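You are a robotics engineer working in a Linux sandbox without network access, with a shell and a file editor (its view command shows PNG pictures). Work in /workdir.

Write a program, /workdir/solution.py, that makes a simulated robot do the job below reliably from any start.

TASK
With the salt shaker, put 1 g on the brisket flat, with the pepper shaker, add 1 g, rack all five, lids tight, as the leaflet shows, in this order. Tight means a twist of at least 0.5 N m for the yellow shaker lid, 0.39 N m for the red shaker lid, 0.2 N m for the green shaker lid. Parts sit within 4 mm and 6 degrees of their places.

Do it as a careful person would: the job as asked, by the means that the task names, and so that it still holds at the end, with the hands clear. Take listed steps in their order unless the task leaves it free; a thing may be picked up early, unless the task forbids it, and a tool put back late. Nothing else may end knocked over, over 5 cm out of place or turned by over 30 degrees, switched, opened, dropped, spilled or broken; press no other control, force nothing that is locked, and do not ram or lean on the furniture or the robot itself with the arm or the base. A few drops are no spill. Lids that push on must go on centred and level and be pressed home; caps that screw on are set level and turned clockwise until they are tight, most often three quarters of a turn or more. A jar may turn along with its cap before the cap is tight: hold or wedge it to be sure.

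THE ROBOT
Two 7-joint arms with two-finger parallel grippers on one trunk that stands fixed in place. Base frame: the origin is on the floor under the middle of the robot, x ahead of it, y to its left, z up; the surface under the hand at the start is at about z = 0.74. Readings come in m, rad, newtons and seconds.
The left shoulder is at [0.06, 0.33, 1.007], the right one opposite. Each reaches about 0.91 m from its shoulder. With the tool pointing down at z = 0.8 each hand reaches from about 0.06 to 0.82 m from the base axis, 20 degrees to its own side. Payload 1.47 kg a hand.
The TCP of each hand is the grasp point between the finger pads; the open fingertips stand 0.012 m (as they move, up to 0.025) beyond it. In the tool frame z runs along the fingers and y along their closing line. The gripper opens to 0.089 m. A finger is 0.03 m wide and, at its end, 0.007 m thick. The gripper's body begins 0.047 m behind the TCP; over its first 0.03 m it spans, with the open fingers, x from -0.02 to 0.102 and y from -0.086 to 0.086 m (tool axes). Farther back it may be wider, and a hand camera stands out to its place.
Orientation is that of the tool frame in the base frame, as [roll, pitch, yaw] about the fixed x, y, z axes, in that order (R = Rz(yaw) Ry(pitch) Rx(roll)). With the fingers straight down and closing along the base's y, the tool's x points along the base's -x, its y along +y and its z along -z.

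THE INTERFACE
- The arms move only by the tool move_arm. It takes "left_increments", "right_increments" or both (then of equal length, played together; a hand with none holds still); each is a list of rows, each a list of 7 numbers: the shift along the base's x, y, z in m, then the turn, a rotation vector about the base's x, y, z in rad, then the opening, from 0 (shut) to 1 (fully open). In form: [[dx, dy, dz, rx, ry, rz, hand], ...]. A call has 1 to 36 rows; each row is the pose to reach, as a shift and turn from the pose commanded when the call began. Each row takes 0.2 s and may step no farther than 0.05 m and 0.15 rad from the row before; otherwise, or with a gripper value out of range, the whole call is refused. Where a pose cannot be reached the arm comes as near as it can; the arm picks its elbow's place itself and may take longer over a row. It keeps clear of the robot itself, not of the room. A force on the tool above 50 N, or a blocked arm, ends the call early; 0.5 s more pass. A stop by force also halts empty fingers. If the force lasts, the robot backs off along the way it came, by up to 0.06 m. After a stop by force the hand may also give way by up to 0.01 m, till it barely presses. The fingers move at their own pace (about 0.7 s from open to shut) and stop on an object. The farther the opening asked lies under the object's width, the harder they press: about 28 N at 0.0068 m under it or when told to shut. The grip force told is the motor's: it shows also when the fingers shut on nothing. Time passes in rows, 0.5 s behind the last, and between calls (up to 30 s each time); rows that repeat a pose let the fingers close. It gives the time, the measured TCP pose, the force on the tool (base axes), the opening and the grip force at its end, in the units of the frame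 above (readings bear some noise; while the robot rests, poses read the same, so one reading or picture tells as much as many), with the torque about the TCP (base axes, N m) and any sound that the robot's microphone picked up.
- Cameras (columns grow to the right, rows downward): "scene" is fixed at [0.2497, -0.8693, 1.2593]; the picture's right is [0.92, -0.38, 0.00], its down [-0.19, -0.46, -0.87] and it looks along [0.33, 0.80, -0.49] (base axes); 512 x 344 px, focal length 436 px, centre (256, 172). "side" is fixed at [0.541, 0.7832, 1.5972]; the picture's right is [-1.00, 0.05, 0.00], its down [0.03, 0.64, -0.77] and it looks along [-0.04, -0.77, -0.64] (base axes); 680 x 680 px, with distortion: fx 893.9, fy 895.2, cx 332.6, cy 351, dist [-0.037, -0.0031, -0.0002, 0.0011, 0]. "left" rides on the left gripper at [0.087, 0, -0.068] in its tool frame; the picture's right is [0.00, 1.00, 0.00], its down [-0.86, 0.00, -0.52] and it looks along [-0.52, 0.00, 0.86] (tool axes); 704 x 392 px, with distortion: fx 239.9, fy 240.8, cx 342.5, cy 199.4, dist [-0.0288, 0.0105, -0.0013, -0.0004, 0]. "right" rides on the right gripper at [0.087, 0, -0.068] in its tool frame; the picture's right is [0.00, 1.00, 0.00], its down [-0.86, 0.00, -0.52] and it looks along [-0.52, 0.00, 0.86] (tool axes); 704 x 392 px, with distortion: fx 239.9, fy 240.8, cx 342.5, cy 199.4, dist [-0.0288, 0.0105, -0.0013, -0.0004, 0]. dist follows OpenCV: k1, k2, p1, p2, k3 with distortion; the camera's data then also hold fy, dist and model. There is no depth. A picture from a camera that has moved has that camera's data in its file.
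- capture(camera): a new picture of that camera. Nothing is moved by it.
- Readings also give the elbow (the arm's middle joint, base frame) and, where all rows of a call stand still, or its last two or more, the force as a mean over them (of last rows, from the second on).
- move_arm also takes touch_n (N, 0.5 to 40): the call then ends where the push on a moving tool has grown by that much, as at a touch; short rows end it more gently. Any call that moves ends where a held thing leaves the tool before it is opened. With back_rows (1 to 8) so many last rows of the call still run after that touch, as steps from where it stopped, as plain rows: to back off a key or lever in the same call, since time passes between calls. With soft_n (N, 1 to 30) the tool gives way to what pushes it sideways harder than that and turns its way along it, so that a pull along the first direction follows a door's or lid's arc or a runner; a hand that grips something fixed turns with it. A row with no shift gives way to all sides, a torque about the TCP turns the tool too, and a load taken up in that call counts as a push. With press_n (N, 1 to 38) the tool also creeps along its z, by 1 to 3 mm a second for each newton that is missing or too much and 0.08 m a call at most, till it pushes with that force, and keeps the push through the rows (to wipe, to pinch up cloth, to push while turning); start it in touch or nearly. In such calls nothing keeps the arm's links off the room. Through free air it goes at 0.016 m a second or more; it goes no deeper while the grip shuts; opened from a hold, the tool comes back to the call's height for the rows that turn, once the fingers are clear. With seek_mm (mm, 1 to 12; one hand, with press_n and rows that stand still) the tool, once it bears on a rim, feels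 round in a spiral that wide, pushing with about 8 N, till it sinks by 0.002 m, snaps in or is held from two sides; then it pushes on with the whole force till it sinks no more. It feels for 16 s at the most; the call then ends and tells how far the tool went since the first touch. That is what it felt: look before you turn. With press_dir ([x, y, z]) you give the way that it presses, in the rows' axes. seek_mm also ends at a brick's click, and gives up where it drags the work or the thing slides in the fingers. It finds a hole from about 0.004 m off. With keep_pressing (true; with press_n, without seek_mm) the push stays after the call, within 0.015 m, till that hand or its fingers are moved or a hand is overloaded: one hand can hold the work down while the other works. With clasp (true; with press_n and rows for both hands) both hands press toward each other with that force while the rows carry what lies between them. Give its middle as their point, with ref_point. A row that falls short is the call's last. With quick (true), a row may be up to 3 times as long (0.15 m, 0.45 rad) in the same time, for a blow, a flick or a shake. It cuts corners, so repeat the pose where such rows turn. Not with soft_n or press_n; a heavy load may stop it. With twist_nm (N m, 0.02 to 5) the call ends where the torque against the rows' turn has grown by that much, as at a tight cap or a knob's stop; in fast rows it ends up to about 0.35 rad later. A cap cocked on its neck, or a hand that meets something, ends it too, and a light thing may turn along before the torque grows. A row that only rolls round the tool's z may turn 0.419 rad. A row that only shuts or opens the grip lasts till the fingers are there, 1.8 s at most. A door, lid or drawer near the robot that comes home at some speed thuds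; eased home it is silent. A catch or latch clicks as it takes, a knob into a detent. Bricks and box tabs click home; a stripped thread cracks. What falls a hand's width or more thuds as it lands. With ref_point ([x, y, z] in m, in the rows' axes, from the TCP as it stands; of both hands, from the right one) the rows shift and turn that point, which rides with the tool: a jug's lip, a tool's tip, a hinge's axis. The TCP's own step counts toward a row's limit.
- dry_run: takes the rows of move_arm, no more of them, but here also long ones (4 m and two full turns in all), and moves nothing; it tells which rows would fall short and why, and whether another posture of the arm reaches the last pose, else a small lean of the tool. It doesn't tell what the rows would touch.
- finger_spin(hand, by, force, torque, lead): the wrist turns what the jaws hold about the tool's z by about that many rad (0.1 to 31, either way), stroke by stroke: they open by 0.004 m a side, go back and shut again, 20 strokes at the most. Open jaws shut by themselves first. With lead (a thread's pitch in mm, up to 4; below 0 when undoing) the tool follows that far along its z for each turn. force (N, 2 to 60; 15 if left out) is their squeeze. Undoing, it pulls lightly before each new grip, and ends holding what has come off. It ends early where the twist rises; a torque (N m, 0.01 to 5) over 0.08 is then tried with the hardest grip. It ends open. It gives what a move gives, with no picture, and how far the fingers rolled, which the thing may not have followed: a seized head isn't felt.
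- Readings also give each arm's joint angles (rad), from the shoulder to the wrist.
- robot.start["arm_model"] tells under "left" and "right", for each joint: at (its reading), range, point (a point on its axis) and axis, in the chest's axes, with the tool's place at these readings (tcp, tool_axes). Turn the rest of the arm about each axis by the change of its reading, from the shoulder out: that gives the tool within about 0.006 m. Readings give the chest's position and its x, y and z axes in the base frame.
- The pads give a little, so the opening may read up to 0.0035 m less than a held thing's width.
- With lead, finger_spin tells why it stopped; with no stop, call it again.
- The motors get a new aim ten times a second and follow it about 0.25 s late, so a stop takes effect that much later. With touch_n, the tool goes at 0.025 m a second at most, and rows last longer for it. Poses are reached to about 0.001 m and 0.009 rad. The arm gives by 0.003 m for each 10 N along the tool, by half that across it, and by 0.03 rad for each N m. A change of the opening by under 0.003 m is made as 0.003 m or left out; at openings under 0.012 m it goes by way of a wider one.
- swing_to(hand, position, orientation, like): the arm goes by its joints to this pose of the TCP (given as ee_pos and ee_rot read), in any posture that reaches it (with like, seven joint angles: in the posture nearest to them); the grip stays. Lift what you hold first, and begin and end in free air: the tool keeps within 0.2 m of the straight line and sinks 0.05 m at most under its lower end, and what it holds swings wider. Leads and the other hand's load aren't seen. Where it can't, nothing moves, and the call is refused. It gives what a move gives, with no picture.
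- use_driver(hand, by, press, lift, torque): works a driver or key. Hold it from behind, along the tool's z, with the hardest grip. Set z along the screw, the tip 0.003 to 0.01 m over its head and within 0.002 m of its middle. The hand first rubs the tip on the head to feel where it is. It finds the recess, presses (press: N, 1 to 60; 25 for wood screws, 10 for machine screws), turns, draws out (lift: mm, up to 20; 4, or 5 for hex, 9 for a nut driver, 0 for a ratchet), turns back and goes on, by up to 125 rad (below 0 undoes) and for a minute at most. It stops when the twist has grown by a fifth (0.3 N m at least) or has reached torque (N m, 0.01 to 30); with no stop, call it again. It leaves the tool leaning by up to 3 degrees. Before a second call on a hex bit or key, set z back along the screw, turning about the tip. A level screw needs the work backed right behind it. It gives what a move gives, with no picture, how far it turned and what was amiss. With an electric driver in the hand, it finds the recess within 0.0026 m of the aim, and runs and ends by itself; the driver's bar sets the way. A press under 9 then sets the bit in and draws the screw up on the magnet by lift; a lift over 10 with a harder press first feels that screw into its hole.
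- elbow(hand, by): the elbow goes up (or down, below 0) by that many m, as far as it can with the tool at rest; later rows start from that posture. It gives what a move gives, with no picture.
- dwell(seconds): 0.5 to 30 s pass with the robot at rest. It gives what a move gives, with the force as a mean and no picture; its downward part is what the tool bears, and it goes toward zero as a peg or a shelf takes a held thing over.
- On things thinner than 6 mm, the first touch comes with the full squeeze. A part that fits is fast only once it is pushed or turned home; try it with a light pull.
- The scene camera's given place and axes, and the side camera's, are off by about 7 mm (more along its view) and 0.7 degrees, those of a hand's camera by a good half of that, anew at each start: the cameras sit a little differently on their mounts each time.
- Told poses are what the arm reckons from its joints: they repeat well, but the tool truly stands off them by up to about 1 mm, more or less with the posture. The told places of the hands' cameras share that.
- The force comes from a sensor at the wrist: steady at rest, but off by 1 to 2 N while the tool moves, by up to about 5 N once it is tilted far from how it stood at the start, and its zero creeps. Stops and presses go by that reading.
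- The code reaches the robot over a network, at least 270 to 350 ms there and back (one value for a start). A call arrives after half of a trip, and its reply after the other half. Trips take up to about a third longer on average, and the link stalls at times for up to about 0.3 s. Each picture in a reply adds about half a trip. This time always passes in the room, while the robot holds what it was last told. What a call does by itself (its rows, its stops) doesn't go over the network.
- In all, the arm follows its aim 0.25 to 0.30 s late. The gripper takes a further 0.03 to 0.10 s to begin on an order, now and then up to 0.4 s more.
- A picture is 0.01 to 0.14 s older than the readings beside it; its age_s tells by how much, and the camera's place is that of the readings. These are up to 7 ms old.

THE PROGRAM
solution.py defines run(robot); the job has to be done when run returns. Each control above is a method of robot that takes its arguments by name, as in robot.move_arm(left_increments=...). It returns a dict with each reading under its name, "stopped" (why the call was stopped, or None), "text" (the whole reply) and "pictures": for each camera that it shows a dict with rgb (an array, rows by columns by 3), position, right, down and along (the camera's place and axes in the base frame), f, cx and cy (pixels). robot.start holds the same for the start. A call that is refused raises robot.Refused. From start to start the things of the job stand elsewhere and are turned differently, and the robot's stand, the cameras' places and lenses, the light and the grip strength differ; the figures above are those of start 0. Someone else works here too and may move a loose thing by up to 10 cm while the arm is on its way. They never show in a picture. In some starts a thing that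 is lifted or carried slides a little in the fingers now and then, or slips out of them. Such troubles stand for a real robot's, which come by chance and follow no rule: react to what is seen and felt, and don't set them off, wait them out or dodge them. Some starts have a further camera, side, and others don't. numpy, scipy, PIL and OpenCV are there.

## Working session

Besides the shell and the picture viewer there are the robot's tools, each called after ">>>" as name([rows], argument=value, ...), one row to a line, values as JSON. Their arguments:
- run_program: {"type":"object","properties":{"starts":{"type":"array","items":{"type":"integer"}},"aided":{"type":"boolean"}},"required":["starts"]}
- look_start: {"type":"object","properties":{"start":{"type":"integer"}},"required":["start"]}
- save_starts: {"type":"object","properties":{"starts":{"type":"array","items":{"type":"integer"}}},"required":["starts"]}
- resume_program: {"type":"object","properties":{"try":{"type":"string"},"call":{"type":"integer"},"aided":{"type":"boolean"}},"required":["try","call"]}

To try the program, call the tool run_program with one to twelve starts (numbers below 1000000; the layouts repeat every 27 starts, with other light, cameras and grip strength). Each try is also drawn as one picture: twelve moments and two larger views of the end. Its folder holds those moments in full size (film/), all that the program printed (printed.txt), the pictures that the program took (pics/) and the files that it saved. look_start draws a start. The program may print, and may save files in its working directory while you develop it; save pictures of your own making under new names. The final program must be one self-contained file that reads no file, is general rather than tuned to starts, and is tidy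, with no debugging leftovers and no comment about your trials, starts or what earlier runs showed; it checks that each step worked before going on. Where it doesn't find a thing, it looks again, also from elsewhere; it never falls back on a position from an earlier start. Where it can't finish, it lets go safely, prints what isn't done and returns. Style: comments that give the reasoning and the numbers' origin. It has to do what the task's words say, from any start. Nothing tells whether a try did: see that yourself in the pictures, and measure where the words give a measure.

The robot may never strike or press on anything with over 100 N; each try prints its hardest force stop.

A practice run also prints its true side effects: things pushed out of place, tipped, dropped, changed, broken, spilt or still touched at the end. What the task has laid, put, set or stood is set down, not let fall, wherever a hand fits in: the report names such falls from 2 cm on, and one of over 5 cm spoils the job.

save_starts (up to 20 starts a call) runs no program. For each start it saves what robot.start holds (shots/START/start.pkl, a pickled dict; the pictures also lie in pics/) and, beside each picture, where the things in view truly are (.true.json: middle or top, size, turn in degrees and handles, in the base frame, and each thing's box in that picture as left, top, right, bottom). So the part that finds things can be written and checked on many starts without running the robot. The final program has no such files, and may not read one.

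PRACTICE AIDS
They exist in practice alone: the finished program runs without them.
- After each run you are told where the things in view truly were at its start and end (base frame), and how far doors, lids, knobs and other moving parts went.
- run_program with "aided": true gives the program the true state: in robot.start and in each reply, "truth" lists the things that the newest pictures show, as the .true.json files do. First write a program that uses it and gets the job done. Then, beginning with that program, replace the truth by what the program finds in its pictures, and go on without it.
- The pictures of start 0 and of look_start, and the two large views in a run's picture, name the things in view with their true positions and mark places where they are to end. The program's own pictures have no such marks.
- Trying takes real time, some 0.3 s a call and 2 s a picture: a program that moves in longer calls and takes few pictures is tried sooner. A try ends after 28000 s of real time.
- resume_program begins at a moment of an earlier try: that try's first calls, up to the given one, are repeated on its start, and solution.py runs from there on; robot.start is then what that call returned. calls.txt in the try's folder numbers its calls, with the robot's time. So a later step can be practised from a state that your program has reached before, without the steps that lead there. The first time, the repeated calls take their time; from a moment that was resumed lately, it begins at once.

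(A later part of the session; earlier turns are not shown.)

```bash
cd /workdir; cat src/p5_job.py
```

```text
# ---------------------------------------------------------------- the job

# Weighed over many strokes, one stroke gives 0.19 g of salt or 0.10 g of pepper; tipping the
# tin adds half a stroke's worth.
STROKES_A_GRAM = {"white": 6, "black": 11}
TIGHT = {"yellow": 0.5, "red": 0.39, "green": 0.2}  # N m, from the task

# A hand that is aimed into something fixed pushes with about this many N for each m.
STIFFNESS = 1150.0
# The thread has a 3 mm pitch and seats within a turn and a half.
PITCH = 0.003
RUN_DOWN = 600 * DEG

TRIES = 8  # for each step

# Where each hand looks at the bench from: TCP, azimuth, lean.  At a lean of 31 degrees the
# camera looks straight down.  The upright poses turn it right round, which calibrates it.
SURVEY = {"left": [((0.50, 0.30, 1.02), 0, 31), ((0.68, 0.20, 1.00), -10, 31), ((0.52, 0.05, 1.00), -30, 31),
                   ((0.60, 0.12, 0.99), -110, 0), ((0.62, 0.17, 0.99), 70, 0)],
          "right": [((0.42, -0.40, 1.03), 0, 31), ((0.62, -0.36, 1.02), 0, 31), ((0.64, -0.12, 1.00), 20, 31),
                    ((0.46, -0.07, 1.00), 35, 31), ((0.58, -0.15, 0.99), -70, 0), ((0.58, -0.15, 0.99), 110, 0)]}


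def drawn_in(pose):
    """A pose brought to where nothing tall stands, so that the arm can swing from it."""
    return np.array([min(pose[0][0], 0.6), pose[0][1], max(pose[0][2], 1.0)]), pose[1]


class Job:
    """The steps of the task, and the skills that they share."""

    def __init__(self, robot):
        self.robot = robot
        self.arms = [Arm(robot, hand) for hand in HANDS]
        self.scene = Scene()
        self.planner = Planner(self.scene, self.arms)
        self.busy = None  # the arm that last worked
        self.strokes_owed = dict(STROKES_A_GRAM)
        self.fastened = set()

    # ------------------------------------------------ going about and looking

    def swing(self, arm, pose):
        arm.resting, self.scene.open_tracks = False, {}
        if self.planner.can_swing(arm, pose):
            arm.swing(pose)
            return
        arm.move([drawn_in(arm.pose)])
        arm.swing(drawn_in(pose))
        arm.move([pose])

    def park(self, arm):
        if not arm.resting:
            self.swing(arm, arm.rest_pose)
            arm.resting = True

    def travel(self, arm, pose):
        """Bring an empty hand to a pose, with the other one out of its way."""
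        for other in self.arms:
            if other is not arm:
                self.park(other)
        self.swing(arm, pose)
        self.busy = arm

    def survey(self, views=(), doubtful=None):
        """Look over the whole bench and find everything; a doubtful part may be placed or not."""
        views = list(views)
        for again in (False, True):
            for arm in self.arms:
                for place, azimuth, lean in SURVEY[arm.hand]:
                    place = np.add(place, (-0.06, 0.05, 0.03) if again else 0.0)
                    self.travel(arm, (place, tool_axes(azimuth * DEG, lean * DEG)))
                    arm.move([arm.aim], FULL_OPEN)  # lets the arm settle for the picture
                    views.append(arm.view(self.scene.mounts[arm.hand]))
            missing = self.scene.take_in(views, fallen=again)
            if doubtful and doubtful.placed and doubtful.name in missing:
                doubtful.placed = False
                missing = self.scene.take_in(views, fallen=again)
                doubtful.placed = doubtful.name in missing
            if not missing:
                return
        raise Trouble("not found: " + ", ".join(missing))

    def look(self, arm):
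        """Take a picture.  Gives the things seen, and whether anything has been moved."""
        view = arm.view(self.scene.mounts[arm.hand])
        before = {thing: thing.top for thing in self.scene.exposed()}
        seen = self.scene.watch(view)
        if arm.load:
            self.see_load(arm, view)
        return seen, any(length(thing.top - top) > 0.012 for thing, top in before.items())

    @staticmethod
    def see_load(arm, view):
        """Measure where the held thing sits in the fingers; it may have slid along its axis."""
        thing, (position, axes) = arm.load, arm.pose
        axis, everywhere = axes @ up_in_tool(arm.lean), np.ones_like(view.clear)
        if (view.place - thing.top) @ axis < 0.02:
            return  # its top faces away from the camera
        top, match, _ = max((fit_top(view, thing, thing.top + slide * axis, everywhere, axis, np.eye(3))
                             for slide in np.arange(-0.015, 0.01, 0.0025)), key=lambda fit: fit[1])
        if match < 0.7:
            return
        # The direction to it is good to 0.7 mm, its distance (told by its size) only to 2 mm.
        ray = unit(top - view.place)
        trusted = axis - (1 - (0.7 / 2) ** 2) * (axis @ ray) * ray
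        slide = trusted @ (top - thing.top) / (trusted @ axis)
        height = thing.top @ axis + (slide if abs(slide) > 0.003 else 0.0)
        thing.top = top + ray * (height - top @ axis) / (ray @ axis)
        arm.grasp = (thing.top - position) @ axes

    # ------------------------------------------------ taking and putting

    def reach_for(self, thing, plan):
        """Bring open fingers round a thing, looking on the way; `plan` chooses the hold."""
        for _ in range(4):
            hold = plan()
            if hold is None:
                raise Trouble(f"no hand gets at the {thing.name}")
            arm = hold.arm
            self.travel(arm, hold.route(thing.top)[-1])
            arm.move([hold.route(thing.top)[-1]], FULL_OPEN)
            seen, moved = self.look(arm)
            if thing not in seen:
                raise Trouble(f"the {thing.name} is not where it was")
            if moved:
                continue
            _, above, hover = hold.route(thing.top)
            arm.way_out = [hover]
            arm.move([above], 2 * thing.radius + PLAY)
            seen, moved = self.look(arm)
            if not moved and thing not in seen:
                # Either it has just gone, or it shows badly from so near.
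                arm.move([hover])
                seen, moved = self.look(arm)
                moved |= thing not in seen
                if not moved:
                    arm.move([above])
            if not moved:
                route = hold.route(thing.top)
                arm.way_out = route[1:]
                if not arm.move([shifted(route[1], -0.005 * UP), route[0]], step=0.005, touch_n=4):
                    self.scene.open_tracks = {}
                    return hold
            self.leave(arm)
        raise Trouble(f"the fingers did not get round the {thing.name}")

    @staticmethod
    def leave(arm):
        """Go the arm's way out, from its nearest pose on."""
        path, arm.way_out = arm.way_out, []
        if path:
            position, axes = arm.pose
            nearest = np.argmin([length(p - position) + 0.1 * length(rotvec_of(r @ axes.T)) for p, r in path])
            arm.move(path[nearest:])

    @staticmethod
    def pinch(arm, thing):
        arm.grip(0.0)
        if abs(arm.width - 2 * thing.radius) > 0.007:
            raise Trouble(f"the fingers shut to {arm.width:.3f} m, which is not the {thing.name}")

    def take(self, thing, plan):
        """Pick a thing up and bring it to the travelling height; returns the arm."""
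        arm = self.reach_for(thing, plan).arm
        self.lift(arm, thing)
        return arm

    def lift(self, arm, thing):
        self.pinch(arm, thing)
        position, axes = arm.pose
        arm.grasp = (thing.top - position) @ axes * (1, 0, 1)  # the fingers centre it between them
        arm.lean = np.arctan2(thing.axis @ axes[:, 0], -thing.axis @ axes[:, 2])
        arm.load, thing.held, thing.stood, thing.lying = thing, True, thing.top, None
        self.leave(arm)
        self.look(arm)

    def let_go(self, arm):
        arm.aim = arm.pose
        opening = 2 * arm.load.radius + PLAY
        arm.forget_load()
        arm.grip(opening)
        self.scene.open_tracks = {}
        self.leave(arm)

    def set_down(self, arm, spots):
        """Stand the load on the bench, at the first of these places that it can be brought to."""
        for spot in spots[:12]:
            plan = self.planner.room_at(arm.load, spot) > 0.003 and self.planner.placing(arm, spot, False)
            if not plan:
                continue
            hold, path = plan
            route = hold.route(spot)
            arm.move(path)
            if self.look(arm)[1]:
                return self.set_down(arm, spots)
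            hold.grasp, arm.way_out = arm.grasp, route[1:]
            arm.move([route[1]])
            touched = arm.move([hold.pose(spot, -0.012)], step=0.005, touch_n=3)
            # A thing that has slid in the fingers touches a few mm early; a lid under it, 17 mm.
            if touched and arm.load.top[2] < spot[2] + 0.012:
                return self.let_go(arm)
            self.leave(arm)
        raise Trouble(f"found no place to stand the {arm.load.name}")

    def shift(self, thing, spots):
        """Move a thing to where it is easier to get at."""
        def plan():
            return next(filter(None, (self.planner.transfer(thing, spot, False, self.busy) for spot in spots[:4])), None)

        self.set_down(self.take(thing, plan), spots)

    def make_room(self, thing, plan):
        """If no hold can be planned, move away the neighbours that are in the way."""
        loose = [other for other in self.scene.parts() if other is not thing and not other.placed
                 and other.lying is None and thing.gap(other.top) < 0.15]
        loose.sort(key=lambda other: thing.gap(at_height(other.top, thing.top[2])))
        for away in (chosen for count in range(3) for chosen in combinations(loose[:4], count)):
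            for other in away:
                other.held = True  # plans pass over what is held
            helps = plan()
            for other in away:
                other.held = False
            if helps:
                for other in away:
                    self.shift(other, [spot for spot in self.planner.free_spots(other, other.top)
                                       if thing.gap(spot) > 0.14])
                return

    def stand_up(self, shaker):
        """Take a shaker that has fallen over, and stand it on the bench again."""
        self.make_room(shaker, partial(self.planner.lying_hold, shaker))
        hold = self.planner.lying_hold(shaker)
        if hold is None:
            raise Trouble(f"no hand gets at the fallen {shaker.name}")
        arm, (seat, above, hover) = hold.arm, hold.route(shaker.top)
        self.travel(arm, hover)
        arm.way_out = [above, hover]
        arm.move([hover, above], 2 * shaker.radius + 1.5 * PLAY)
        if arm.move([shifted(above, -0.005 * UP), seat], step=0.005, touch_n=4):
            raise Trouble(f"the fingers did not get round the fallen {shaker.name}")
        self.lift(arm, shaker)
        self.set_down(arm, self.planner.free_spots(shaker, shaker.top))

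    def take_for_seat(self, thing):
        """Take a part by a hold that serves at its seat, by way of the bench's middle if none does."""
        def plan():
            return self.planner.transfer(thing, self.scene.seat_of(thing), True, self.busy)

        if not plan():
            self.shift(thing, self.planner.free_spots(thing, np.array([0.52, 0.0, BENCH])))
        return self.take(thing, plan)

    def line_up(self, arm):
        """Carry the load to just short of its seat, and look at both from there; returns the hold."""
        thing, host = arm.load, self.scene.host_of(arm.load)
        for _ in range(4):
            plan = self.planner.placing(arm, self.scene.seat_of(thing), True)
            if plan is None:
                raise Trouble(f"the {thing.name} cannot be brought to its seat")
            hold, path = plan
            aside, hover = hold.route(self.scene.seat_of(thing))[2:]
            arm.move(path + [hover])
            seen, moved = self.look(arm)
            if not moved and hover[0][2] > aside[0][2] + 0.02:
                arm.way_out = [hover]
                arm.move([aside, aside])
                near, moved = self.look(arm)
                seen += near
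            if moved:
                self.leave(arm)
            elif host in seen or host.kind == "ring" and any(t.kind == "ring" or t.placed for t in seen):
                hold.grasp = arm.grasp
                return hold
            else:
                break
        raise Trouble(f"the {host.name} is not where it was")

    def insert(self, arm):
        """Lower a shaker into its ring or a lid over its shaker, feeling for the middle."""
        hold, thing = self.line_up(arm), arm.load
        seat = self.scene.seat_of(thing)
        # The rims meet this far above the seat, and a lid rests on its thread or bead 4 mm above it.
        rim, sunk = (RING_TOP - CADDY_FLOOR, 0.011) if thing.kind == "shaker" else (0.0135, 0.0085)
        route = hold.route(seat)
        arm.way_out = [route[1], route[-1]]
        arm.move([route[1], hold.pose(seat, rim + 0.008)])
        for _ in range(12):
            arm.move([hold.pose(seat, rim + 0.005)])
            arm.tare()
            arm.move([hold.pose(seat, rim + 0.002), hold.pose(seat, -0.008)], step=0.003, touch_n=3)
            while thing.top[2] > seat[2] + sunk:
                # A rim that is only grazed lets it by at a little more push.
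                arm.move([shifted(arm.aim, -0.004 * UP)], pressing=True)
                force, moment = arm.wrench(thing.top - thing.height * UP, 2)
                if force[2] > 2:
                    break
                arm.move([shifted(arm.pose, (seat[2] - 0.008 - thing.top[2]) * UP)], step=0.003, touch_n=3)
            if thing.top[2] <= seat[2] + sunk:
                return hold
            # It stands on the rim, and the moment tells on which side.  A lid has to go
            # towards that side, a shaker away from it.
            arm.move([shifted(arm.pose, 0.004 * UP)], pressing=True)
            seat = seat + 0.001 * unit(np.cross(UP, moment)) * (1 if thing.kind == "lid" else -1)
        raise Trouble(f"the {thing.name} does not go down onto its seat")

    def leave_seated(self, arm):
        """Let go of a part at its seat, and see that it stays there."""
        thing = arm.load
        thing.placed = True
        if thing.kind == "shaker" or thing in self.fastened:
            thing.top = at_height(thing.top, self.scene.seat_of(thing)[2])
        self.let_go(arm)
        if thing not in self.look(arm)[0] or length((thing.top - self.scene.host_of(thing).top) * LEVEL) > 0.006:
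            raise Trouble(f"the {thing.name} does not show at its seat")

    # ------------------------------------------------ the steps

    def season(self, colour):
        """Shake a gram out of a tin over the brisket, and stand the tin back."""
        tin = self.scene.things["shaker", colour]
        if not self.strokes_owed[colour]:
            return
        if not self.planner.side_hold(tin, tin.top):
            self.shift(tin, [spot for spot in self.planner.free_spots(tin, tin.top)[:30]
                             if self.planner.side_hold(tin, spot)])
        arm = self.take(tin, lambda: self.planner.side_hold(tin, tin.top))
        place = tin.stood
        for _ in range(3):
            plans = self.planner.seasonings(arm, tin, arm.grasp, arm.lean, arm.pose)
            path, poses = next((plan for plan in plans if arm.can_follow(plan[0] + plan[1][::3])), (None, None))
            if not path:
                raise Trouble("the brisket is out of reach")
            arm.move(path)
            if self.meat_stays(arm):
                break
        arm.way_out = poses[::-1]
        arm.play([(pose, 0.0) for pose in poses + poses[-1:]])
        # Up and down as fast as rows go; each end is repeated so that the stroke is whole.
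        stroke = [(shifted(poses[-1], SHAKING_STROKE * UP), 0.0)] * 2 + [(poses[-1], 0.0)] * 2
        while self.strokes_owed[colour]:
            count = min(6, self.strokes_owed[colour])
            self.strokes_owed[colour] -= count
            arm.play(stroke * count, quick=True)
        self.leave(arm)
        self.set_down(arm, [place] + self.planner.free_spots(tin, place))

    def meat_stays(self, arm):
        """The tin hides the meat from its own hand, so the other hand checks that it is still there."""
        other = next(a for a in self.arms if a is not arm)
        side = np.sign(arm.shoulder[1])
        pose = self.planner.viewpoint(other, self.scene.meat, side * DEG * np.array([90, 75, 60]), 0.32, 50 * DEG)
        if pose is None:
            return True
        self.swing(other, pose)
        view = other.view(self.scene.mounts[other.hand])
        self.park(other)
        meat = meat_sighting(view, view.clear_above(MEAT_TOP, self.scene.parts()))
        # From so low a viewpoint its middle is only good to 25 mm.
        if meat is None or length(meat - self.scene.meat) < 0.035:
            return True
        self.scene.meat = meat
        return False

    def rack(self, colour):
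        shaker = self.scene.things["shaker", colour]
        if not shaker.placed:
            arm = self.take_for_seat(shaker)
            self.insert(arm)
            self.leave_seated(arm)

    def press_lid(self, colour):
        """Put a tin's lid on and press it until it clicks."""
        lid = self.scene.things["lid", colour]
        if not lid.placed:
            arm = self.take_for_seat(lid)
            self.insert(arm)
        elif lid in self.fastened:
            return
        else:
            arm = self.take_hold_of_seated(lid)
        rest, give = arm.aim, np.zeros(3)
        # It clicks at 11 to 14 N; the pads begin to slip at 30 N.
        for push in (8, 14, 18, 22, 26):
            give += (arm.wrench(lid.top)[0] - push * UP) / STIFFNESS
            arm.move([shifted(rest, give)], step=0.004, pressing=True)
            if "snap" in arm.reply["text"]:
                self.fastened.add(lid)
                break
        arm.move([arm.pose], step=0.005, pressing=True)
        self.leave_seated(arm)
        if lid not in self.fastened:
            raise Trouble(f"the {lid.name} did not click")

    def take_hold_of_seated(self, lid):
        def plan():
            holds = [hold for arm in self.arms for hold in self.planner.holds(arm, lid, lid.top, LEANS)]
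            return min(holds, key=lambda hold: hold.cost + 3 * hold.lean, default=None)

        hold = self.reach_for(lid, plan)
        arm = hold.arm
        self.pinch(arm, lid)
        arm.tare()
        arm.load, arm.grasp, arm.lean, lid.held = lid, hold.grasp, hold.lean, True
        return arm

    def screw_lid(self, colour):
        """Put a jar's lid on, run it down its thread and tighten it."""
        lid = self.scene.things["lid", colour]
        if not lid.placed:
            arm = self.take_for_seat(lid)
            self.insert(arm)
            self.leave_seated(arm)
        plans = []

        def plan():
            plans[:] = [self.planner.screwing(lid)]
            return plans[0] and plans[0][0]

        # The goal lies 15 % and the sensor's noise above what the task asks.
        goal, best, turns = 1.15 * TIGHT[colour] + 0.02, 0.0, RUN_DOWN
        for _ in range(4):
            hold = self.reach_for(lid, plan)
            _, span, way = plans[0]
            self.run_down(hold, span, turns)
            best = max(best, self.tighten(hold, way, goal))
            lid.top = at_height(lid.top, self.scene.seat_of(lid)[2])
            self.leave(hold.arm)
            if best >= goal:
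                break
            turns = RUN_DOWN / 2 if best < 0.15 else 0.0  # under 0.15 N m it has not met its seat yet
        if best < 1.06 * TIGHT[colour]:
            raise Trouble(f"the {lid.name} took only {best:.2f} N m")
        self.fastened.add(lid)

    def press_down(self, arm, pose, push):
        """Push straight down from a pose; returns the offset of the aim that does it.

        The arm gives slantwise, so the sideways force is measured and taken out.
        """
        give = -push * UP / STIFFNESS
        arm.move([shifted(pose, give)], step=0.005, pressing=True)
        return give + (arm.wrench(pose[0])[0] - push * UP) / STIFFNESS

    def run_down(self, hold, span, total):
        """Turn a lid clockwise in strokes, pressing so that its thread takes and the jar stands still."""
        arm, lid, azimuth = hold.arm, hold.thing, hold.azimuth
        loose = 2 * lid.radius + 0.008

        def arc(start, end):
            azimuths = np.linspace(start, end, int(abs(end - start) / ROW_TWIST) + 2)
            return [replace(hold, azimuth=a).pose(lid.top) for a in azimuths]

        give = None
        while total > 0:
            end = max(span[1], span[0] - max(total, 0.5))
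            arm.play([(pose, loose) for pose in arc(azimuth, span[0])])
            stroke = arc(span[0], end)
            arm.move(stroke[:1])
            if give is None:
                arm.tare()
            self.pinch(arm, lid)
            if give is None:
                give = self.press_down(arm, stroke[0], 9.0)
            arm.play([(shifted(stroke[0], give / 2), 0.0)] * 2
                     + [(shifted(pose, give - UP * PITCH * k * ROW_TWIST / (2 * np.pi)), 0.0)
                        for k, pose in enumerate(stroke)] + [(stroke[-1], 0.0)] * 3 + [(stroke[-1], loose)])
            total, azimuth = total - (span[0] - end), end
        arm.play([(pose, loose) for pose in arc(azimuth, hold.azimuth)])

    def tighten(self, hold, way, goal):
        """Twist a lid with its jar wedged in the ring; returns the greatest twist that it bore.

        Upright, the jar turns along from 0.1 N m on.  Pressed with 10 N and tilted against
        its ring with 5 N, it holds 0.7 N m; from 7 N on the caddy would slide.
        """
        arm, lid = hold.arm, hold.thing
        start = hold.pose(lid.top)
        arm.move([start])
        self.pinch(arm, lid)
        arm.tare(3)
        upright = give = self.press_down(arm, start, 10.0)
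        axis = turn(WEDGE_TILT * np.cross(UP, way)) @ UP
        twist, torques, best = 0.0, [0.0], 0.0
        for _ in range(28):
            arm.move([shifted(wedged(start, lid.top, way, WEDGE_TILT, twist), give)], step=0.005, twist=0.07,
                     pressing=True)
            force, moment = arm.wrench(posed(hold.grasp, arm.pose))
            torques.append(moment @ axis)
            best = max(best, np.mean(torques[-2:]))  # one reading is good to 0.02 N m
            if best >= goal or twist >= WEDGE_TWIST:
                break
            lack = 5.0 * way - 10.0 * UP + force
            give = give + 0.9 * lack / STIFFNESS
            if lack @ way < 1.5:
                twist += 0.06
        # Ease the twist and the wedge, stand the jar up still pressed, and only then unload it.
        twist -= 0.03
        arm.move([shifted(wedged(start, lid.top, way, WEDGE_TILT, twist), give - 5.0 * way / STIFFNESS),
                  shifted(wedged(start, lid.top, way, 0.0, twist), upright), wedged(start, lid.top, way, 0.0, twist)],
                 step=0.005, twist=0.05, pressing=True)
        arm.grip(2 * lid.radius + 0.008)
        arm.way_out = [shifted(arm.aim, 0.035 * UP)] + hold.route(lid.top)[-1:]
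        return best

    def check_rack(self):
        """See from above that all five lids sit over their rings."""
        unseen = {self.scene.things["lid", colour] for colour in COLOURS}
        middle = at_height(self.scene.caddy, BENCH)
        for arm in sorted(self.arms, key=lambda arm: arm is not self.busy):
            pose = self.planner.viewpoint(arm, middle, [azimuth_of(middle - arm.shoulder)], 0.1, 31 * DEG)
            if pose and unseen:
                self.travel(arm, pose)
                arm.move([pose], FULL_OPEN)
                unseen -= {lid for lid in self.look(arm)[0]
                           if length((lid.top - ring_top(self.scene.caddy, lid.colour)) * LEVEL) < 0.006}
        if unseen:
            raise Trouble("not seen in the rack: " + ", ".join(lid.name for lid in unseen))

    # ------------------------------------------------ order and recovery

    def clear_hands(self):
        """Stand down whatever is held, and lift the hands off the work."""
        for arm in self.arms:
            if arm.load and arm.load.placed:
                arm.forget_load()
            if not arm.load and arm.opening < arm.width - 0.003:
                arm.aim = arm.pose
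                arm.grip(min(arm.width + PLAY, FULL_OPEN))
            self.leave(arm)
            if arm.load:
                self.set_down(arm, self.planner.free_spots(arm.load, arm.load.top))

    def steps(self):
        """What is to be done, in order: (name, action, the part that it places)."""
        def part(kind, colour):
            return self.scene.things[kind, colour]

        return ([(f"{SPICE[c]} on the brisket", partial(self.season, c), None) for c in ("white", "black")]
                + [(f"rack the {SPICE[c]}", partial(self.rack, c), part("shaker", c)) for c in JARS]
                + [(f"screw on the {c} lid", partial(self.screw_lid, c), part("lid", c)) for c in JARS]
                + [(f"rack the {SPICE[c]}", partial(self.rack, c), part("shaker", c)) for c in TINS]
                + [(f"press on the {c} lid", partial(self.press_lid, c), part("lid", c)) for c in TINS]
                + [("the last check", self.check_rack, None)])

    def attempt(self, action, part):
        """Run a step; after trouble clear the hands, look over the bench afresh and run it again."""
        for tries_left in range(TRIES - 1, -1, -1):
            try:
                if tries_left < TRIES - 1:
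                    self.clear_hands()
                    self.survey(doubtful=part)
                    for shaker in [thing for thing in self.scene.parts() if thing.lying is not None]:
                        self.stand_up(shaker)
                return action()
            except (Trouble, self.robot.Refused) as trouble:
                print(f"Trouble: {trouble}")
                if not tries_left or str(trouble).startswith("not found"):
                    raise

    def run(self):
        steps = self.steps()
        try:
            self.survey([arm.view(self.scene.mounts[arm.hand], self.robot.start) for arm in self.arms])
            while steps:
                self.attempt(*steps[0][1:])
                steps.pop(0)
        except (Trouble, self.robot.Refused) as trouble:
            print(f"Stopped, {trouble}.  Not done: {', '.join(name for name, _, _ in steps)}.")
        else:
            print("Seasoned, racked and capped.")
        for tidy in [self.clear_hands] + [partial(self.park, arm) for arm in self.arms]:
            try:
                tidy()
            except (Trouble, self.robot.Refused) as trouble:
                print(f"While clearing the hands: {trouble}")


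def run(robot):
    Job(robot).run()
```

```bash
cd /workdir; cat dev/m_lay.py; cat dev/wrap.py; for s in 55 59 62 63 65 67; do echo "== $s"; cat runs/025_start$s/printed.txt | head -20; done
```

```text
def _main(job):
    job.survey([arm.view(job.scene.mounts[arm.hand], job.robot.start) for arm in job.arms])
    sc, pl = job.scene, job.planner
    rng = np.random.default_rng(int(abs(sc.caddy[0]) * 1e6))
    laid = 0
    order = ["red", "black", "white", "green", "yellow"] if rng.random() < 0.6 else ["black", "green", "yellow", "red", "white"]
    for c in order:
        t = sc.things["shaker", c]
        def plan():
            return min((h for arm in job.arms for h in pl.holds(arm, t, t.top, SIDE_LEANS[:1], depth=0.045)), key=lambda h: h.cost, default=None)
        if laid >= 2 or not plan():
            continue
        try:
            arm = job.take(t, plan)
            for _ in range(300):
                az = rng.uniform(-np.pi, np.pi)
                top = np.array([rng.uniform(0.38, 0.65), rng.uniform(-0.3, 0.3), BENCH + t.radius + 0.003])
                hold = Hold(arm, t, arm.lean - np.pi / 2, az, arm.grasp, 0.0, False, 0.0)
                t.lying = az
                route = hold.route(top)
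                t.lying = None
                pts = np.concatenate([hand_points(0.07), load_points(t, arm.grasp, arm.lean)])
                if pl.gap(along(route, 0.02, 0.2) + route[:1], pts) > 0.004 and arm.chain.follows(route):
                    path = pl.carry(arm, load_points(t, arm.grasp, arm.lean), arm.pose, route[-1])
                    if path and arm.can_follow(path + route[::-1]):
                        break
            else:
                job.clear_hands()
                continue
            arm.move(path + [route[1]])
            arm.move([route[0]], step=0.005, touch_n=3)
            arm.way_out = route[1:]
            job.let_go(arm)
            t.top, t.lying = top, az
            _log("LAID", t.name, _r(top), round(az / DEG))
            laid += 1
        except Trouble as e:
            print("T", e)
    first = [1]
    def action():
        if first:
            first.pop()
            raise Trouble("test")
    job.attempt(action, None)


# ================================================================ development wrapper
import time as _time, traceback as _tb
_LOG = open("log.txt", "w")
_N = [0, 0.0]
_SAID = []
_print = print
def print(*a, **k):
    if "file" not in k:
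        _SAID.append(a[0]); _log("PRINT", *a)
    _print(*a, **k)
_LAST, _PICS = [{}], [0]
def _log(*a):
    print(*a, file=_LOG, flush=True)
def _r(v, n=1, k=1e3):
    return str(np.round(np.asarray(v, float) * k, n).tolist()).replace(" ", "")
def _truth_tops(reply):
    out = {}
    for t in reply.get("truth") or []:
        n = t["name"]
        for c in COLOURS:
            key = ("shaker", c) if n == SPICE[c] + " shaker" else ("lid", c) if n == c + " shaker lid" else None
            if key:
                h = SIZES[key[0]][c in TINS][0]
                out[key] = (np.array(t["centre"]) + [0, 0, h / 2], t.get("tilt", 0), t.get("yaw"))
        if n == "spice caddy":
            for c in COLOURS:
                out["ring", c] = (ring_top(np.array([*t["centre"][:2], t["yaw"] * DEG]), c), 0, t["yaw"])
    return out
class _Proxy:
    def __init__(self, robot):
        self._robot, self.start, self.Refused = robot, robot.start, robot.Refused
    def __getattr__(self, name):
        f = getattr(self._robot, name)
        def call(**kw):
            _N[0] += 1
            if _N[1] > 2200 or max([_SAID.count(m) for m in _SAID], default=0) > 3:
                raise KeyboardInterrupt
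            hand = kw.get("hand") or kw.get("camera") or ("left" if "left_increments" in kw else "right" if "right_increments" in kw else _N[2] if len(_N) > 2 else "right")
            _N[2:] = [hand]
            try:
                r = f(**kw)
            except self.Refused as e:
                _log(f"  {_N[0]} {name} {hand} REFUSED {e}")
                raise
            if name == "dry_run":
                if "would fall short" in r["text"]:
                    _log(f"  {_N[0]} dry_run {hand}", r["text"][:300].replace("\n", " | "))
                return r
            if name == "capture":
                _LAST[:] = [r]
                _PICS[0] += 1
                _log(f"  {_N[0]} capture {hand} #{_PICS[0]}")
                return r
            _N[1] = r["time"]
            extra = [l for l in r["text"].split("\n") if not l.startswith(("left_", "right_", "chest", "time", "truth", "stopped")) and "joints allow" not in l]
            opt = {k: v for k, v in kw.items() if k in ("touch_n", "quick", "twist_nm", "press_n", "soft_n", "seek_mm")}
            rows = len(kw.get(hand + "_increments", []))
            _log(f"  {_N[0]} {name[:4]} {hand[0]} n{rows} t{r['time']:.1f} p{_r(r[hand + '_ee_pos'])} F{_r(r[hand + '_ft_force'], 1, 1)} M{_r(r[hand + '_moment'], 2, 1)} w{r[hand + '_gripper_width'] * 1e3:.1f}",
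                 opt or "", (r["stopped"] or "")[:200], [e[:160] for e in extra] if name != "capture" and extra else "",
                 "q" + _r(r[hand + "_joint angles"], 2, 1) if name == "swing_to" else "")
            return r
        return call
def _trace(cls, name):
    raw = cls.__dict__[name]
    f = raw.__func__ if isinstance(raw, staticmethod) else raw
    def show(a):
        return (a.name if isinstance(a, Thing) else a.hand if isinstance(a, Arm) else a if isinstance(a, str) else f"{a:.3f}" if isinstance(a, float) else
                f"Hold({a.arm.hand} lean {a.lean / DEG:.0f} az {a.azimuth / DEG:.0f} ret {a.retreat} cost {a.cost:.2f})" if isinstance(a, Hold) else
                "(" + ",".join(map(show, a)) + ")" if isinstance(a, tuple) else "None" if a is None else str(a) if isinstance(a, bool) else "_")
    def g(*a, **k):
        t0 = _time.process_time()
        if cls is Job:
            _log(f"> {name}", *[show(x) for x in a if not isinstance(x, Job)], f"t{_N[1]:.0f}")
        try:
            r = f(*a, **k)
        except Trouble as e:
            if not hasattr(e, "logged"):
                e.logged = _log(f"! {name}: {e}")
            raise
        if r is not None or cls is not Job:
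            _log(f"< {name}", show(r), f"cpu {_time.process_time() - t0:.1f}")
        return r
    setattr(cls, name, staticmethod(g) if isinstance(raw, staticmethod) else g)
for _n in _TRACED:
    _trace(Job, _n)
for _n in ("transfer", "placing", "side_hold", "screwing", "lying_hold"):
    _trace(Planner, _n)
import json as _json
_STATE = open("state.txt", "w")
def _state(job, arm):
    sc = job.scene
    L = lambda v: None if v is None else np.asarray(v).tolist()
    print(_json.dumps({"n": _PICS[0] + 1, "hand": arm.hand, "pose": [L(arm.pose[0]), L(arm.pose[1])], "width": arm.width, "gains": L(arm.gains),
                       "load": arm.load and [arm.load.kind, arm.load.colour], "grasp": L(arm.grasp), "lean": arm.lean,
                       "things": [[t.kind, t.colour, L(t.top), t.placed, t.held, t.lying] for t in sc.things.values()],
                       "mounts": {h: L(v) for h, v in sc.mounts.items()}, "caddy": L(sc.caddy), "meat": L(sc.meat)}), file=_STATE, flush=True)
_view, _JOB = Arm.view, []
def _view2(self, mount, reply=None):
    if reply is None:
        _state(_JOB[0], self)
    v = _view(self, mount, reply)
    if reply is None:
        print(_json.dumps({"truth": _PICS[0], "T": [[*k, v[0].tolist(), v[1]] for k, v in _truth_tops(_LAST[0]).items()]}), file=_STATE, flush=True)
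    return v
Arm.view = _view2
_look = Job.look
def _look2(self, arm):
    t0 = _time.process_time()
    g0 = arm.grasp if arm.load else None
    seen, moved = _look(self, arm)
    T = _truth_tops(_LAST[0])
    def one(t):
        k = (t.kind, t.colour)
        return f"{t.colour[:2]}.{t.kind[0]}" + (_r(t.top - T[k][0], 0).replace(".0", "") + (f"tilt{T[k][1]}" if T[k][1] else "") if k in T else "")
    _log("  look", "MOVED" if moved else "", " ".join(one(t) for t in seen), ("| load " + one(arm.load) + " dgrasp" + _r(arm.grasp - g0)) if arm.load else "", f"cpu {_time.process_time() - t0:.1f}")
    return seen, moved
Job.look = _look2
_take_in = Scene.take_in
def _take_in2(self, views, **k):
    t0 = _time.process_time()
    m = _take_in(self, views, **k)
    _log("  take_in missing", m, f"cpu {_time.process_time() - t0:.1f}", {t.name: _r(t.top, 0) for t in self.parts()}, "lying", {t.name: round(t.lying / DEG) for t in self.parts() if t.lying is not None}, globals().get("DBG"), "caddy", self.caddy, "meat", self.meat, "mounts", {h: _r(v) for h, v in self.mounts.items()})
    return m
Scene.take_in = _take_in2
def run(robot):
    job = Job(_Proxy(robot))
    _JOB.append(job)
    try:
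        _main(job)
    except KeyboardInterrupt:
        print("ABORTED")
    except Exception:
        _log(_tb.format_exc())
        print("CRASH", _tb.format_exc()[-150:])
    _log("END t", _N[1])
== 55
Trouble: test
== 59
Trouble: test
== 62
Trouble: test
Trouble: found no place to stand the paprika shaker
Trouble: found no place to stand the paprika shaker
Trouble: found no place to stand the paprika shaker
Trouble: found no place to stand the paprika shaker
ABORTED
== 63
Trouble: test
== 65
Trouble: test
Trouble: no hand gets at the fallen pepper shaker
Trouble: no hand gets at the fallen pepper shaker
Trouble: no hand gets at the fallen pepper shaker
Trouble: no hand gets at the fallen pepper shaker
ABORTED
== 67
Trouble: test
```

```bash
cd /workdir; for s in 55 59; do echo "== $s"; grep -nE "LAID|take_in|stand_up|lying|Trouble|make_room" runs/025_start$s/log.txt | cut -c1-420 | head -40; done
```

```text
== 55
37:  take_in missing [] cpu 11.4 {'thyme shaker': '[851.0,168.0,840.0]', 'paprika shaker': '[525.0,-44.0,840.0]', 'garlic shaker': '[499.0,177.0,840.0]', 'pepper shaker': '[402.0,-156.0,835.0]', 'salt shaker': '[543.0,-159.0,835.0]', 'green lid': '[792.0,135.0,757.0]', 'red lid': '[694.0,127.0,757.0]', 'yellow lid': '[730.0,208.0,757.0]', 'black lid': '[600.0,132.0,757.0]', 'white lid': '[486.0,87.0,757.0]'} lying {}
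61:LAID pepper shaker [440.1,-191.8,769.0] -119
86:LAID garlic shaker [469.3,191.2,766.0] -177
87:PRINT Trouble: test
131:  take_in missing ['garlic shaker', 'pepper shaker'] cpu 5.8 {'thyme shaker': '[851.0,168.0,840.0]', 'paprika shaker': '[525.0,-44.0,840.0]', 'garlic shaker': '[469.0,191.0,766.0]', 'pepper shaker': '[440.0,-192.0,769.0]', 'salt shaker': '[543.0,-159.0,835.0]', 'green lid': '[792.0,135.0,757.0]', 'red lid': '[694.0,127.0,757.0]', 'yellow lid': '[730.0,208.0,757.0]', 'black lid': '[600.0,132.0,757.0]', 'white lid'
171:  take_in missing [] cpu 17.2 {'thyme shaker': '[851.0,168.0,840.0]', 'paprika shaker': '[525.0,-44.0,840.0]', 'garlic shaker': '[468.0,188.0,763.0]', 'pepper shaker': '[664.0,-123.0,835.0]', 'salt shaker': '[544.0,-158.0,835.0]', 'green lid': '[792.0,135.0,757.0]', 'red lid': '[694.0,127.0,757.0]', 'yellow lid': '[730.0,208.0,757.0]', 'black lid': '[600.0,132.0,757.0]', 'white lid': '[486.0,87.0,757.0]'} lying {
172:> stand_up garlic shaker t280
173:> make_room garlic shaker _ t280
174:< lying_hold Hold(right lean -25 az 180 ret 0.0 cost 0.00) cpu 0.2
175:< lying_hold Hold(right lean -25 az 180 ret 0.0 cost 0.00) cpu 0.2
== 59
37:  take_in missing [] cpu 10.5 {'thyme shaker': '[687.0,280.0,840.0]', 'paprika shaker': '[487.0,-125.0,840.0]', 'garlic shaker': '[496.0,120.0,840.0]', 'pepper shaker': '[491.0,-39.0,835.0]', 'salt shaker': '[587.0,-112.0,835.0]', 'green lid': '[821.0,121.0,757.0]', 'red lid': '[717.0,156.0,757.0]', 'yellow lid': '[739.0,57.0,757.0]', 'black lid': '[631.0,160.0,757.0]', 'white lid': '[581.0,75.0,757.0]'} lying {} 
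58:LAID paprika shaker [471.1,-202.3,766.0] -74
79:LAID pepper shaker [383.3,146.3,769.0] 17
80:PRINT Trouble: test
124:  take_in missing ['paprika shaker', 'pepper shaker'] cpu 5.1 {'thyme shaker': '[687.0,280.0,840.0]', 'paprika shaker': '[471.0,-202.0,766.0]', 'garlic shaker': '[496.0,121.0,840.0]', 'pepper shaker': '[383.0,146.0,769.0]', 'salt shaker': '[587.0,-112.0,835.0]', 'green lid': '[821.0,121.0,757.0]', 'red lid': '[717.0,156.0,757.0]', 'yellow lid': '[739.0,57.0,757.0]', 'black lid': '[631.0,160.0,757.0]', 'white lid'
164:  take_in missing [] cpu 14.8 {'thyme shaker': '[687.0,280.0,840.0]', 'paprika shaker': '[742.0,-115.0,840.0]', 'garlic shaker': '[496.0,120.0,840.0]', 'pepper shaker': '[732.0,-216.0,835.0]', 'salt shaker': '[587.0,-112.0,835.0]', 'green lid': '[821.0,121.0,757.0]', 'red lid': '[717.0,156.0,757.0]', 'yellow lid': '[739.0,57.0,757.0]', 'black lid': '[631.0,160.0,757.0]', 'white lid': '[581.0,75.0,757.0]'} lying {
```

```bash
cd /workdir; cat dev/tb.py; cat dev/t_ly.py; for s in 62 63 65 67; do echo "== $s"; grep -nE "LAID|stand_up|lying_hold|Trouble|make_room|placing" runs/025_start$s/log.txt | cut -c1-200 | head -24;  grep "take_in" runs/025_start$s/log.txt | sed -n 3p | cut -c1-900; done
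```

```text
exec(open('/workdir/dev/tl.py').read())
@lru_cache(maxsize=None)
def states(run):
    S={};T={}
    for l in open(f'runs/{run}/state.txt'):
        d=json.loads(l)
        if 'n' in d: S[d['n']]=d
        else: T[d['truth']]={(k,c):(np.array(p),t) for k,c,p,t in d['T']}
    return S,T
def restore(run,d):
    sc=Scene()
    for k,c,top,placed,held,*ly in d['things']:
        t=sc.things[k,c]; t.top=None if top is None else np.array(top); t.placed=placed; t.held=held; t.lying=ly[0] if ly else None
    sc.mounts={h:np.array(v) for h,v in d['mounts'].items()}; sc.caddy=np.array(d['caddy']); sc.meat=np.array(d['meat'])
    v=View(picture(pic(f"{run}:{d['n']}")),d['hand'],(np.array(d['pose'][0]),np.array(d['pose'][1])),d['width'],sc.mounts[d['hand']],np.array(d['gains']))
    return sc,v
class A: pass
def cases(pattern):
    for d in sorted(glob.glob(f'runs/{pattern}')):
        run=d.split('/')[1]; S,T=states(run)
        for n,s in S.items():
            if s['load'] and n in T and tuple(s['load']) in T[n]:
                yield run,n,s,T[n][tuple(s['load'])]
def arm_of(sc,s):
    a=A(); a.load=sc.things[tuple(s['load'])]; a.pose=(np.array(s['pose'][0]),np.array(s['pose'][1])); a.lean=s['lean']; a.grasp=np.array(s['grasp']); return a
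def data(pattern='023_*'):
    raw=None
    for run,n,s,(tt,tilt) in cases(pattern):
        S,T=states(run)
        if not (S.get(n-1) and S[n-1]['load']==s['load']): raw=np.array(s['grasp'])
        sc,v=restore(run,s); a=arm_of(sc,s)
        yield (run,n,sc,v,a,raw.copy(),tt,tilt,T[n],S.get(n+1))
def survey_views(run,first,count,sc):
    out=[]
    for n in range(first,first+count):
        f=pic(f'{run}:{n}'); h='left' if 'left' in f else 'right'
        out.append(load(f,FULL_OPEN,sc.mounts[h],None))
    return out
def raw_views(run):
    S={};T={}
    for l in open(f'runs/{run}/state.txt'):
        d=json.loads(l)
        if 'n' in d: S[d['n']]=d
        elif 'raw' in d: T[d['raw']]=d['T']
    ns=sorted(T); sc=restore(run,S[ns[0]])[0]
    return sc,[restore(run,S[n])[1] for n in ns],{t['name']:t for n in ns for t in T[n]}
def crop(v,p,half=0.085,size=200):
    c=v.pixels(p); h=half*v.focal[0]/max((p-v.place)@v.axes[:,2],0.05); z=size/2/h
    return cv2.warpAffine(np.uint8(np.clip(v.rgb,0,255))[...,::-1],np.float32([[z,0,size/2-z*c[0]],[0,z,size/2-z*c[1]]]),(size,size),flags=cv2.INTER_CUBIC)
exec(open('/workdir/dev/tb.py').read())
def examples():
    for run,c in (('024_start60','yellow'),('024_start64','green'),('024_start66','yellow')):
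        sc,views,T=raw_views(run); yield run,sc,views,c,np.array(T[SPICE[c]+' shaker']['centre'])
    run='023_start35'; S,_=states(run); sc,v=restore(run,S[13]); yield run,sc,survey_views(run,14,22,sc),'white',np.array([0.46,-0.092,0.765])
def show(views,t,mid,az,n=7):
    ims=[]
    for v in [v for v in views if v.sample(v.clear,v.pixels(mid[None]))[0]][:n]:
        keep=v.rgb.copy(); im=crop(v,mid); c=v.pixels(mid); z=100/(0.085*v.focal[0]/((mid-v.place)@v.axes[:,2])); d=heading(az)
        for depth,col in ((0,(0,0,255)),(LABEL[0],(0,255,0)),(LABEL[1],(0,255,0)),(t.height,(255,0,0))):
            for p in mid+d*(t.height/2-depth)+t.radius*spokes(24,d):
                if depth in (0,t.height) or p[2]>=mid[2]: cv2.circle(im,tuple(np.rint((v.pixels(p)-c)*z+100).astype(int)),1,col,-1)
        ims.append(im)
    return (ims+[np.zeros((200,200,3),np.uint8)]*n)[:n]
if __name__=='__main__':
    for run,sc,views,c,p in examples():
        t=sc.things['shaker',c]; t0=time.time(); DBG.clear()
        allowed=(length((COARSE.at(BENCH)-sc.meat)*LEVEL)>0.17)&(COARSE.xy[...,0]<0.8)&(sc.beside_caddy(COARSE.at(BENCH))>0.01)
        top,az=find_lying(views,t,[o for o in sc.parts() if o is not t],allowed)
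        print(run,c,round(time.time()-t0,1),((top-t.height/2*heading(az)-p)*1e3).round(),round(az/DEG),[np.round(x,3).tolist() for x in DBG])
        for o in sc.parts():
            if o.kind=='shaker' and o is not t:
                DBG.clear(); find_lying(views,o,[q for q in sc.parts() if q is not o and q is not t],allowed); print('   upright',o.colour,round(float(DBG[0]),2),end='')
        print()
== 62
63:LAID paprika shaker [395.0,241.0,766.0] -102
84:LAID pepper shaker [472.4,229.9,769.0] -119
85:PRINT Trouble: test
169:> stand_up paprika shaker t273
170:> make_room paprika shaker _ t273
171:< lying_hold Hold(left lean -15 az 259 ret 0.0 cost 0.80) cpu 0.1
172:< lying_hold Hold(left lean -15 az 259 ret 0.0 cost 0.80) cpu 0.1
184:< placing (Hold(left lean 75 az 52 ret 0.0 cost 0.98),_) cpu 0.2
191:< placing (Hold(left lean 75 az 55 ret 0.0 cost 0.60),_) cpu 0.2
198:< placing None cpu 0.1
199:< placing None cpu 0.1
200:< placing None cpu 0.2
201:< placing None cpu 0.1
202:< placing None cpu 0.1
203:< placing None cpu 0.2
204:< placing None cpu 0.1
205:< placing (Hold(left lean 75 az 59 ret 0.0 cost 0.60),_) cpu 0.1
212:< placing (Hold(left lean 75 az 62 ret 0.0 cost 1.40),_) cpu 0.1
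219:< placing (Hold(left lean 75 az 82 ret 0.0 cost 2.86),_) cpu 0.1
227:PRINT Trouble: found no place to stand the paprika shaker
230:< placing (Hold(left lean 75 az 82 ret 0.0 cost 2.86),_) cpu 0.2
237:< placing (Hold(left lean 75 az 82 ret 0.0 cost 2.86),_) cpu 0.1
244:< placing (Hold(left lean 75 az 99 ret 0.0 cost 2.54),_) cpu 0.2
251:< placing (Hold(left lean 75 az 79 ret 0.0 cost 1.46),_) cpu 0.2
  take_in missing [] cpu 16.9 {'thyme shaker': '[819.0,167.0,840.0]', 'paprika shaker': '[402.0,254.0,763.0]', 'garlic shaker': '[464.0,56.0,840.0]', 'pepper shaker': '[680.0,-152.0,835.0]', 'salt shaker': '[379.0,-119.0,835.0]', 'green lid': '[752.0,81.0,757.0]', 'red lid': '[656.0,145.0,757.0]', 'yellow lid': '[710.0,235.0,757.0]', 'black lid': '[561.0,161.0,757.0]', 'white lid': '[548.0,59.0,757.0]'} lying {'paprika shaker': 259} [np.float64(0.44095325668742935), (np.float64(0.45308894348809003), np.float64(0.04)), (np.float64(0.37219778793207425), np.float64(0.3090752057779526))] caddy [ 0.69243746 -0.10673892 -1.67477826] meat [ 0.56873834 -0.39590176  0.78      ] mounts {'left': '[-0.1,-4.4,-2.3,-8.1,1.6,-1.2]', 'right': '[1.3,-0.3,-4.0,2.9,2.6,9.2]'}
== 63
61:LAID pepper shaker [380.2,-150.7,769.0] -24
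85:LAID garlic shaker [445.6,71.8,766.0] -61
86:PRINT Trouble: test
171:> stand_up garlic shaker t264
172:> make_room garlic shaker _ t264
173:< lying_hold Hold(left lean -15 az 300 ret 0.0 cost 1.16) cpu 0.1
174:< lying_hold Hold(left lean -15 az 300 ret 0.0 cost 1.16) cpu 0.1
186:< placing (Hold(left lean 75 az 26 ret 0.0 cost 0.48),_) cpu 0.1
  take_in missing [] cpu 17.0 {'thyme shaker': '[787.0,298.0,840.0]', 'paprika shaker': '[672.0,171.0,840.0]', 'garlic shaker': '[447.0,72.0,763.0]', 'pepper shaker': '[708.0,-164.0,835.0]', 'salt shaker': '[502.0,-39.0,835.0]', 'green lid': '[836.0,144.0,757.0]', 'red lid': '[661.0,239.0,757.0]', 'yellow lid': '[745.0,211.0,757.0]', 'black lid': '[517.0,198.0,757.0]', 'white lid': '[575.0,113.0,757.0]'} lying {'garlic shaker': 300} [np.float64(0.5028124454907984), (np.float64(0.5085227914976367), np.float64(0.09562568251829182)), (np.float64(0.4424117734098607), np.float64(0.04))] caddy [ 0.69313326 -0.05174038 -1.6346172 ] meat [ 0.61844873 -0.34486166  0.78      ] mounts {'left': '[2.5,0.4,-5.0,0.6,-2.2,-1.9]', 'right': '[-2.6,0.8,10.6,-3.9,4.3,-0.5]'}
== 65
63:LAID paprika shaker [560.6,167.9,766.0] -52
84:LAID pepper shaker [474.1,273.5,769.0] 26
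85:PRINT Trouble: test
169:> stand_up paprika shaker t270
170:> make_room paprika shaker _ t270
171:< lying_hold Hold(left lean -15 az 307 ret 0.0 cost 0.00) cpu 0.2
172:< lying_hold Hold(left lean -15 az 307 ret 0.0 cost 0.00) cpu 0.2
186:< placing (Hold(left lean 75 az 59 ret 0.0 cost 0.60),_) cpu 0.2
194:> stand_up pepper shaker t327
195:> make_room pepper shaker _ t327
196:< lying_hold None cpu 0.0
197:< lying_hold None cpu 0.0
198:! stand_up: no hand gets at the fallen pepper shaker
199:PRINT Trouble: no hand gets at the fallen pepper shaker
285:> stand_up pepper shaker t457
286:> make_room pepper shaker _ t457
287:< lying_hold None cpu 0.0
288:< lying_hold None cpu 0.0
289:! stand_up: no hand gets at the fallen pepper shaker
290:PRINT Trouble: no hand gets at the fallen pepper shaker
381:> stand_up pepper shaker t615
382:> make_room pepper shaker _ t615
383:< lying_hold None cpu 0.0
384:< lying_hold None cpu 0.0
  take_in missing [] cpu 19.2 {'thyme shaker': '[847.0,77.0,840.0]', 'paprika shaker': '[559.0,166.0,763.0]', 'garlic shaker': '[543.0,-86.0,840.0]', 'pepper shaker': '[659.0,431.0,766.0]', 'salt shaker': '[569.0,2.0,835.0]', 'green lid': '[757.0,34.0,757.0]', 'red lid': '[655.0,136.0,757.0]', 'yellow lid': '[738.0,130.0,757.0]', 'black lid': '[568.0,117.0,757.0]', 'white lid': '[655.0,23.0,757.0]'} lying {'paprika shaker': 307, 'pepper shaker': -12} [np.float64(0.42364467566117775), (np.float64(0.4286096564779394), np.float64(0.04)), (np.float64(0.4369696196740517), np.float64(0.15159127713614906)), np.float64(0.4607152379508728), (np.float64(0.4642960264976691), np.float64(0.04)), (np.float64(0.4635096804699319), np.float64(0.04))] caddy [ 0.69272406 -0.14471828 -1.50942228] meat [ 0.60704462 -0.44201698  0.78      ] mounts {'left': '[-0.2,2.4,-4.4,11.5,4.3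,7.0]', 'right': '[-2.9,3.2,3
== 67
58:LAID pepper shaker [382.5,215.8,769.0] 1
84:LAID thyme shaker [383.2,31.8,766.0] 75
85:PRINT Trouble: test
171:> stand_up thyme shaker t270
172:> make_room thyme shaker _ t270
173:< lying_hold Hold(left lean -25 az 75 ret 0.0 cost 0.00) cpu 0.2
174:< lying_hold Hold(left lean -25 az 75 ret 0.0 cost 0.00) cpu 0.2
188:< placing (Hold(left lean 65 az 35 ret 0.0 cost 3.18),_) cpu 0.2
  take_in missing [] cpu 16.7 {'thyme shaker': '[392.0,31.0,763.0]', 'paprika shaker': '[497.0,-230.0,840.0]', 'garlic shaker': '[498.0,94.0,840.0]', 'pepper shaker': '[686.0,-238.0,835.0]', 'salt shaker': '[453.0,-76.0,835.0]', 'green lid': '[771.0,-21.0,757.0]', 'red lid': '[666.0,48.0,757.0]', 'yellow lid': '[740.0,130.0,757.0]', 'black lid': '[585.0,62.0,757.0]', 'white lid': '[520.0,-18.0,757.0]'} lying {'thyme shaker': 75} [np.float64(0.4416410430802941), (np.float64(0.46782280528402354), np.float64(0.08286647614186402)), (np.float64(0.44334098359286145), np.float64(0.024702185408578544))] caddy [ 0.67567659 -0.22710668 -1.2492915 ] meat [ 0.62305439 -0.46951112  0.78      ] mounts {'left': '[0.2,1.3,0.0,-0.1,2.8,-5.9]', 'right': '[-0.4,-3.6,2.2,-5.8,2.1,-4.7]'}
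```

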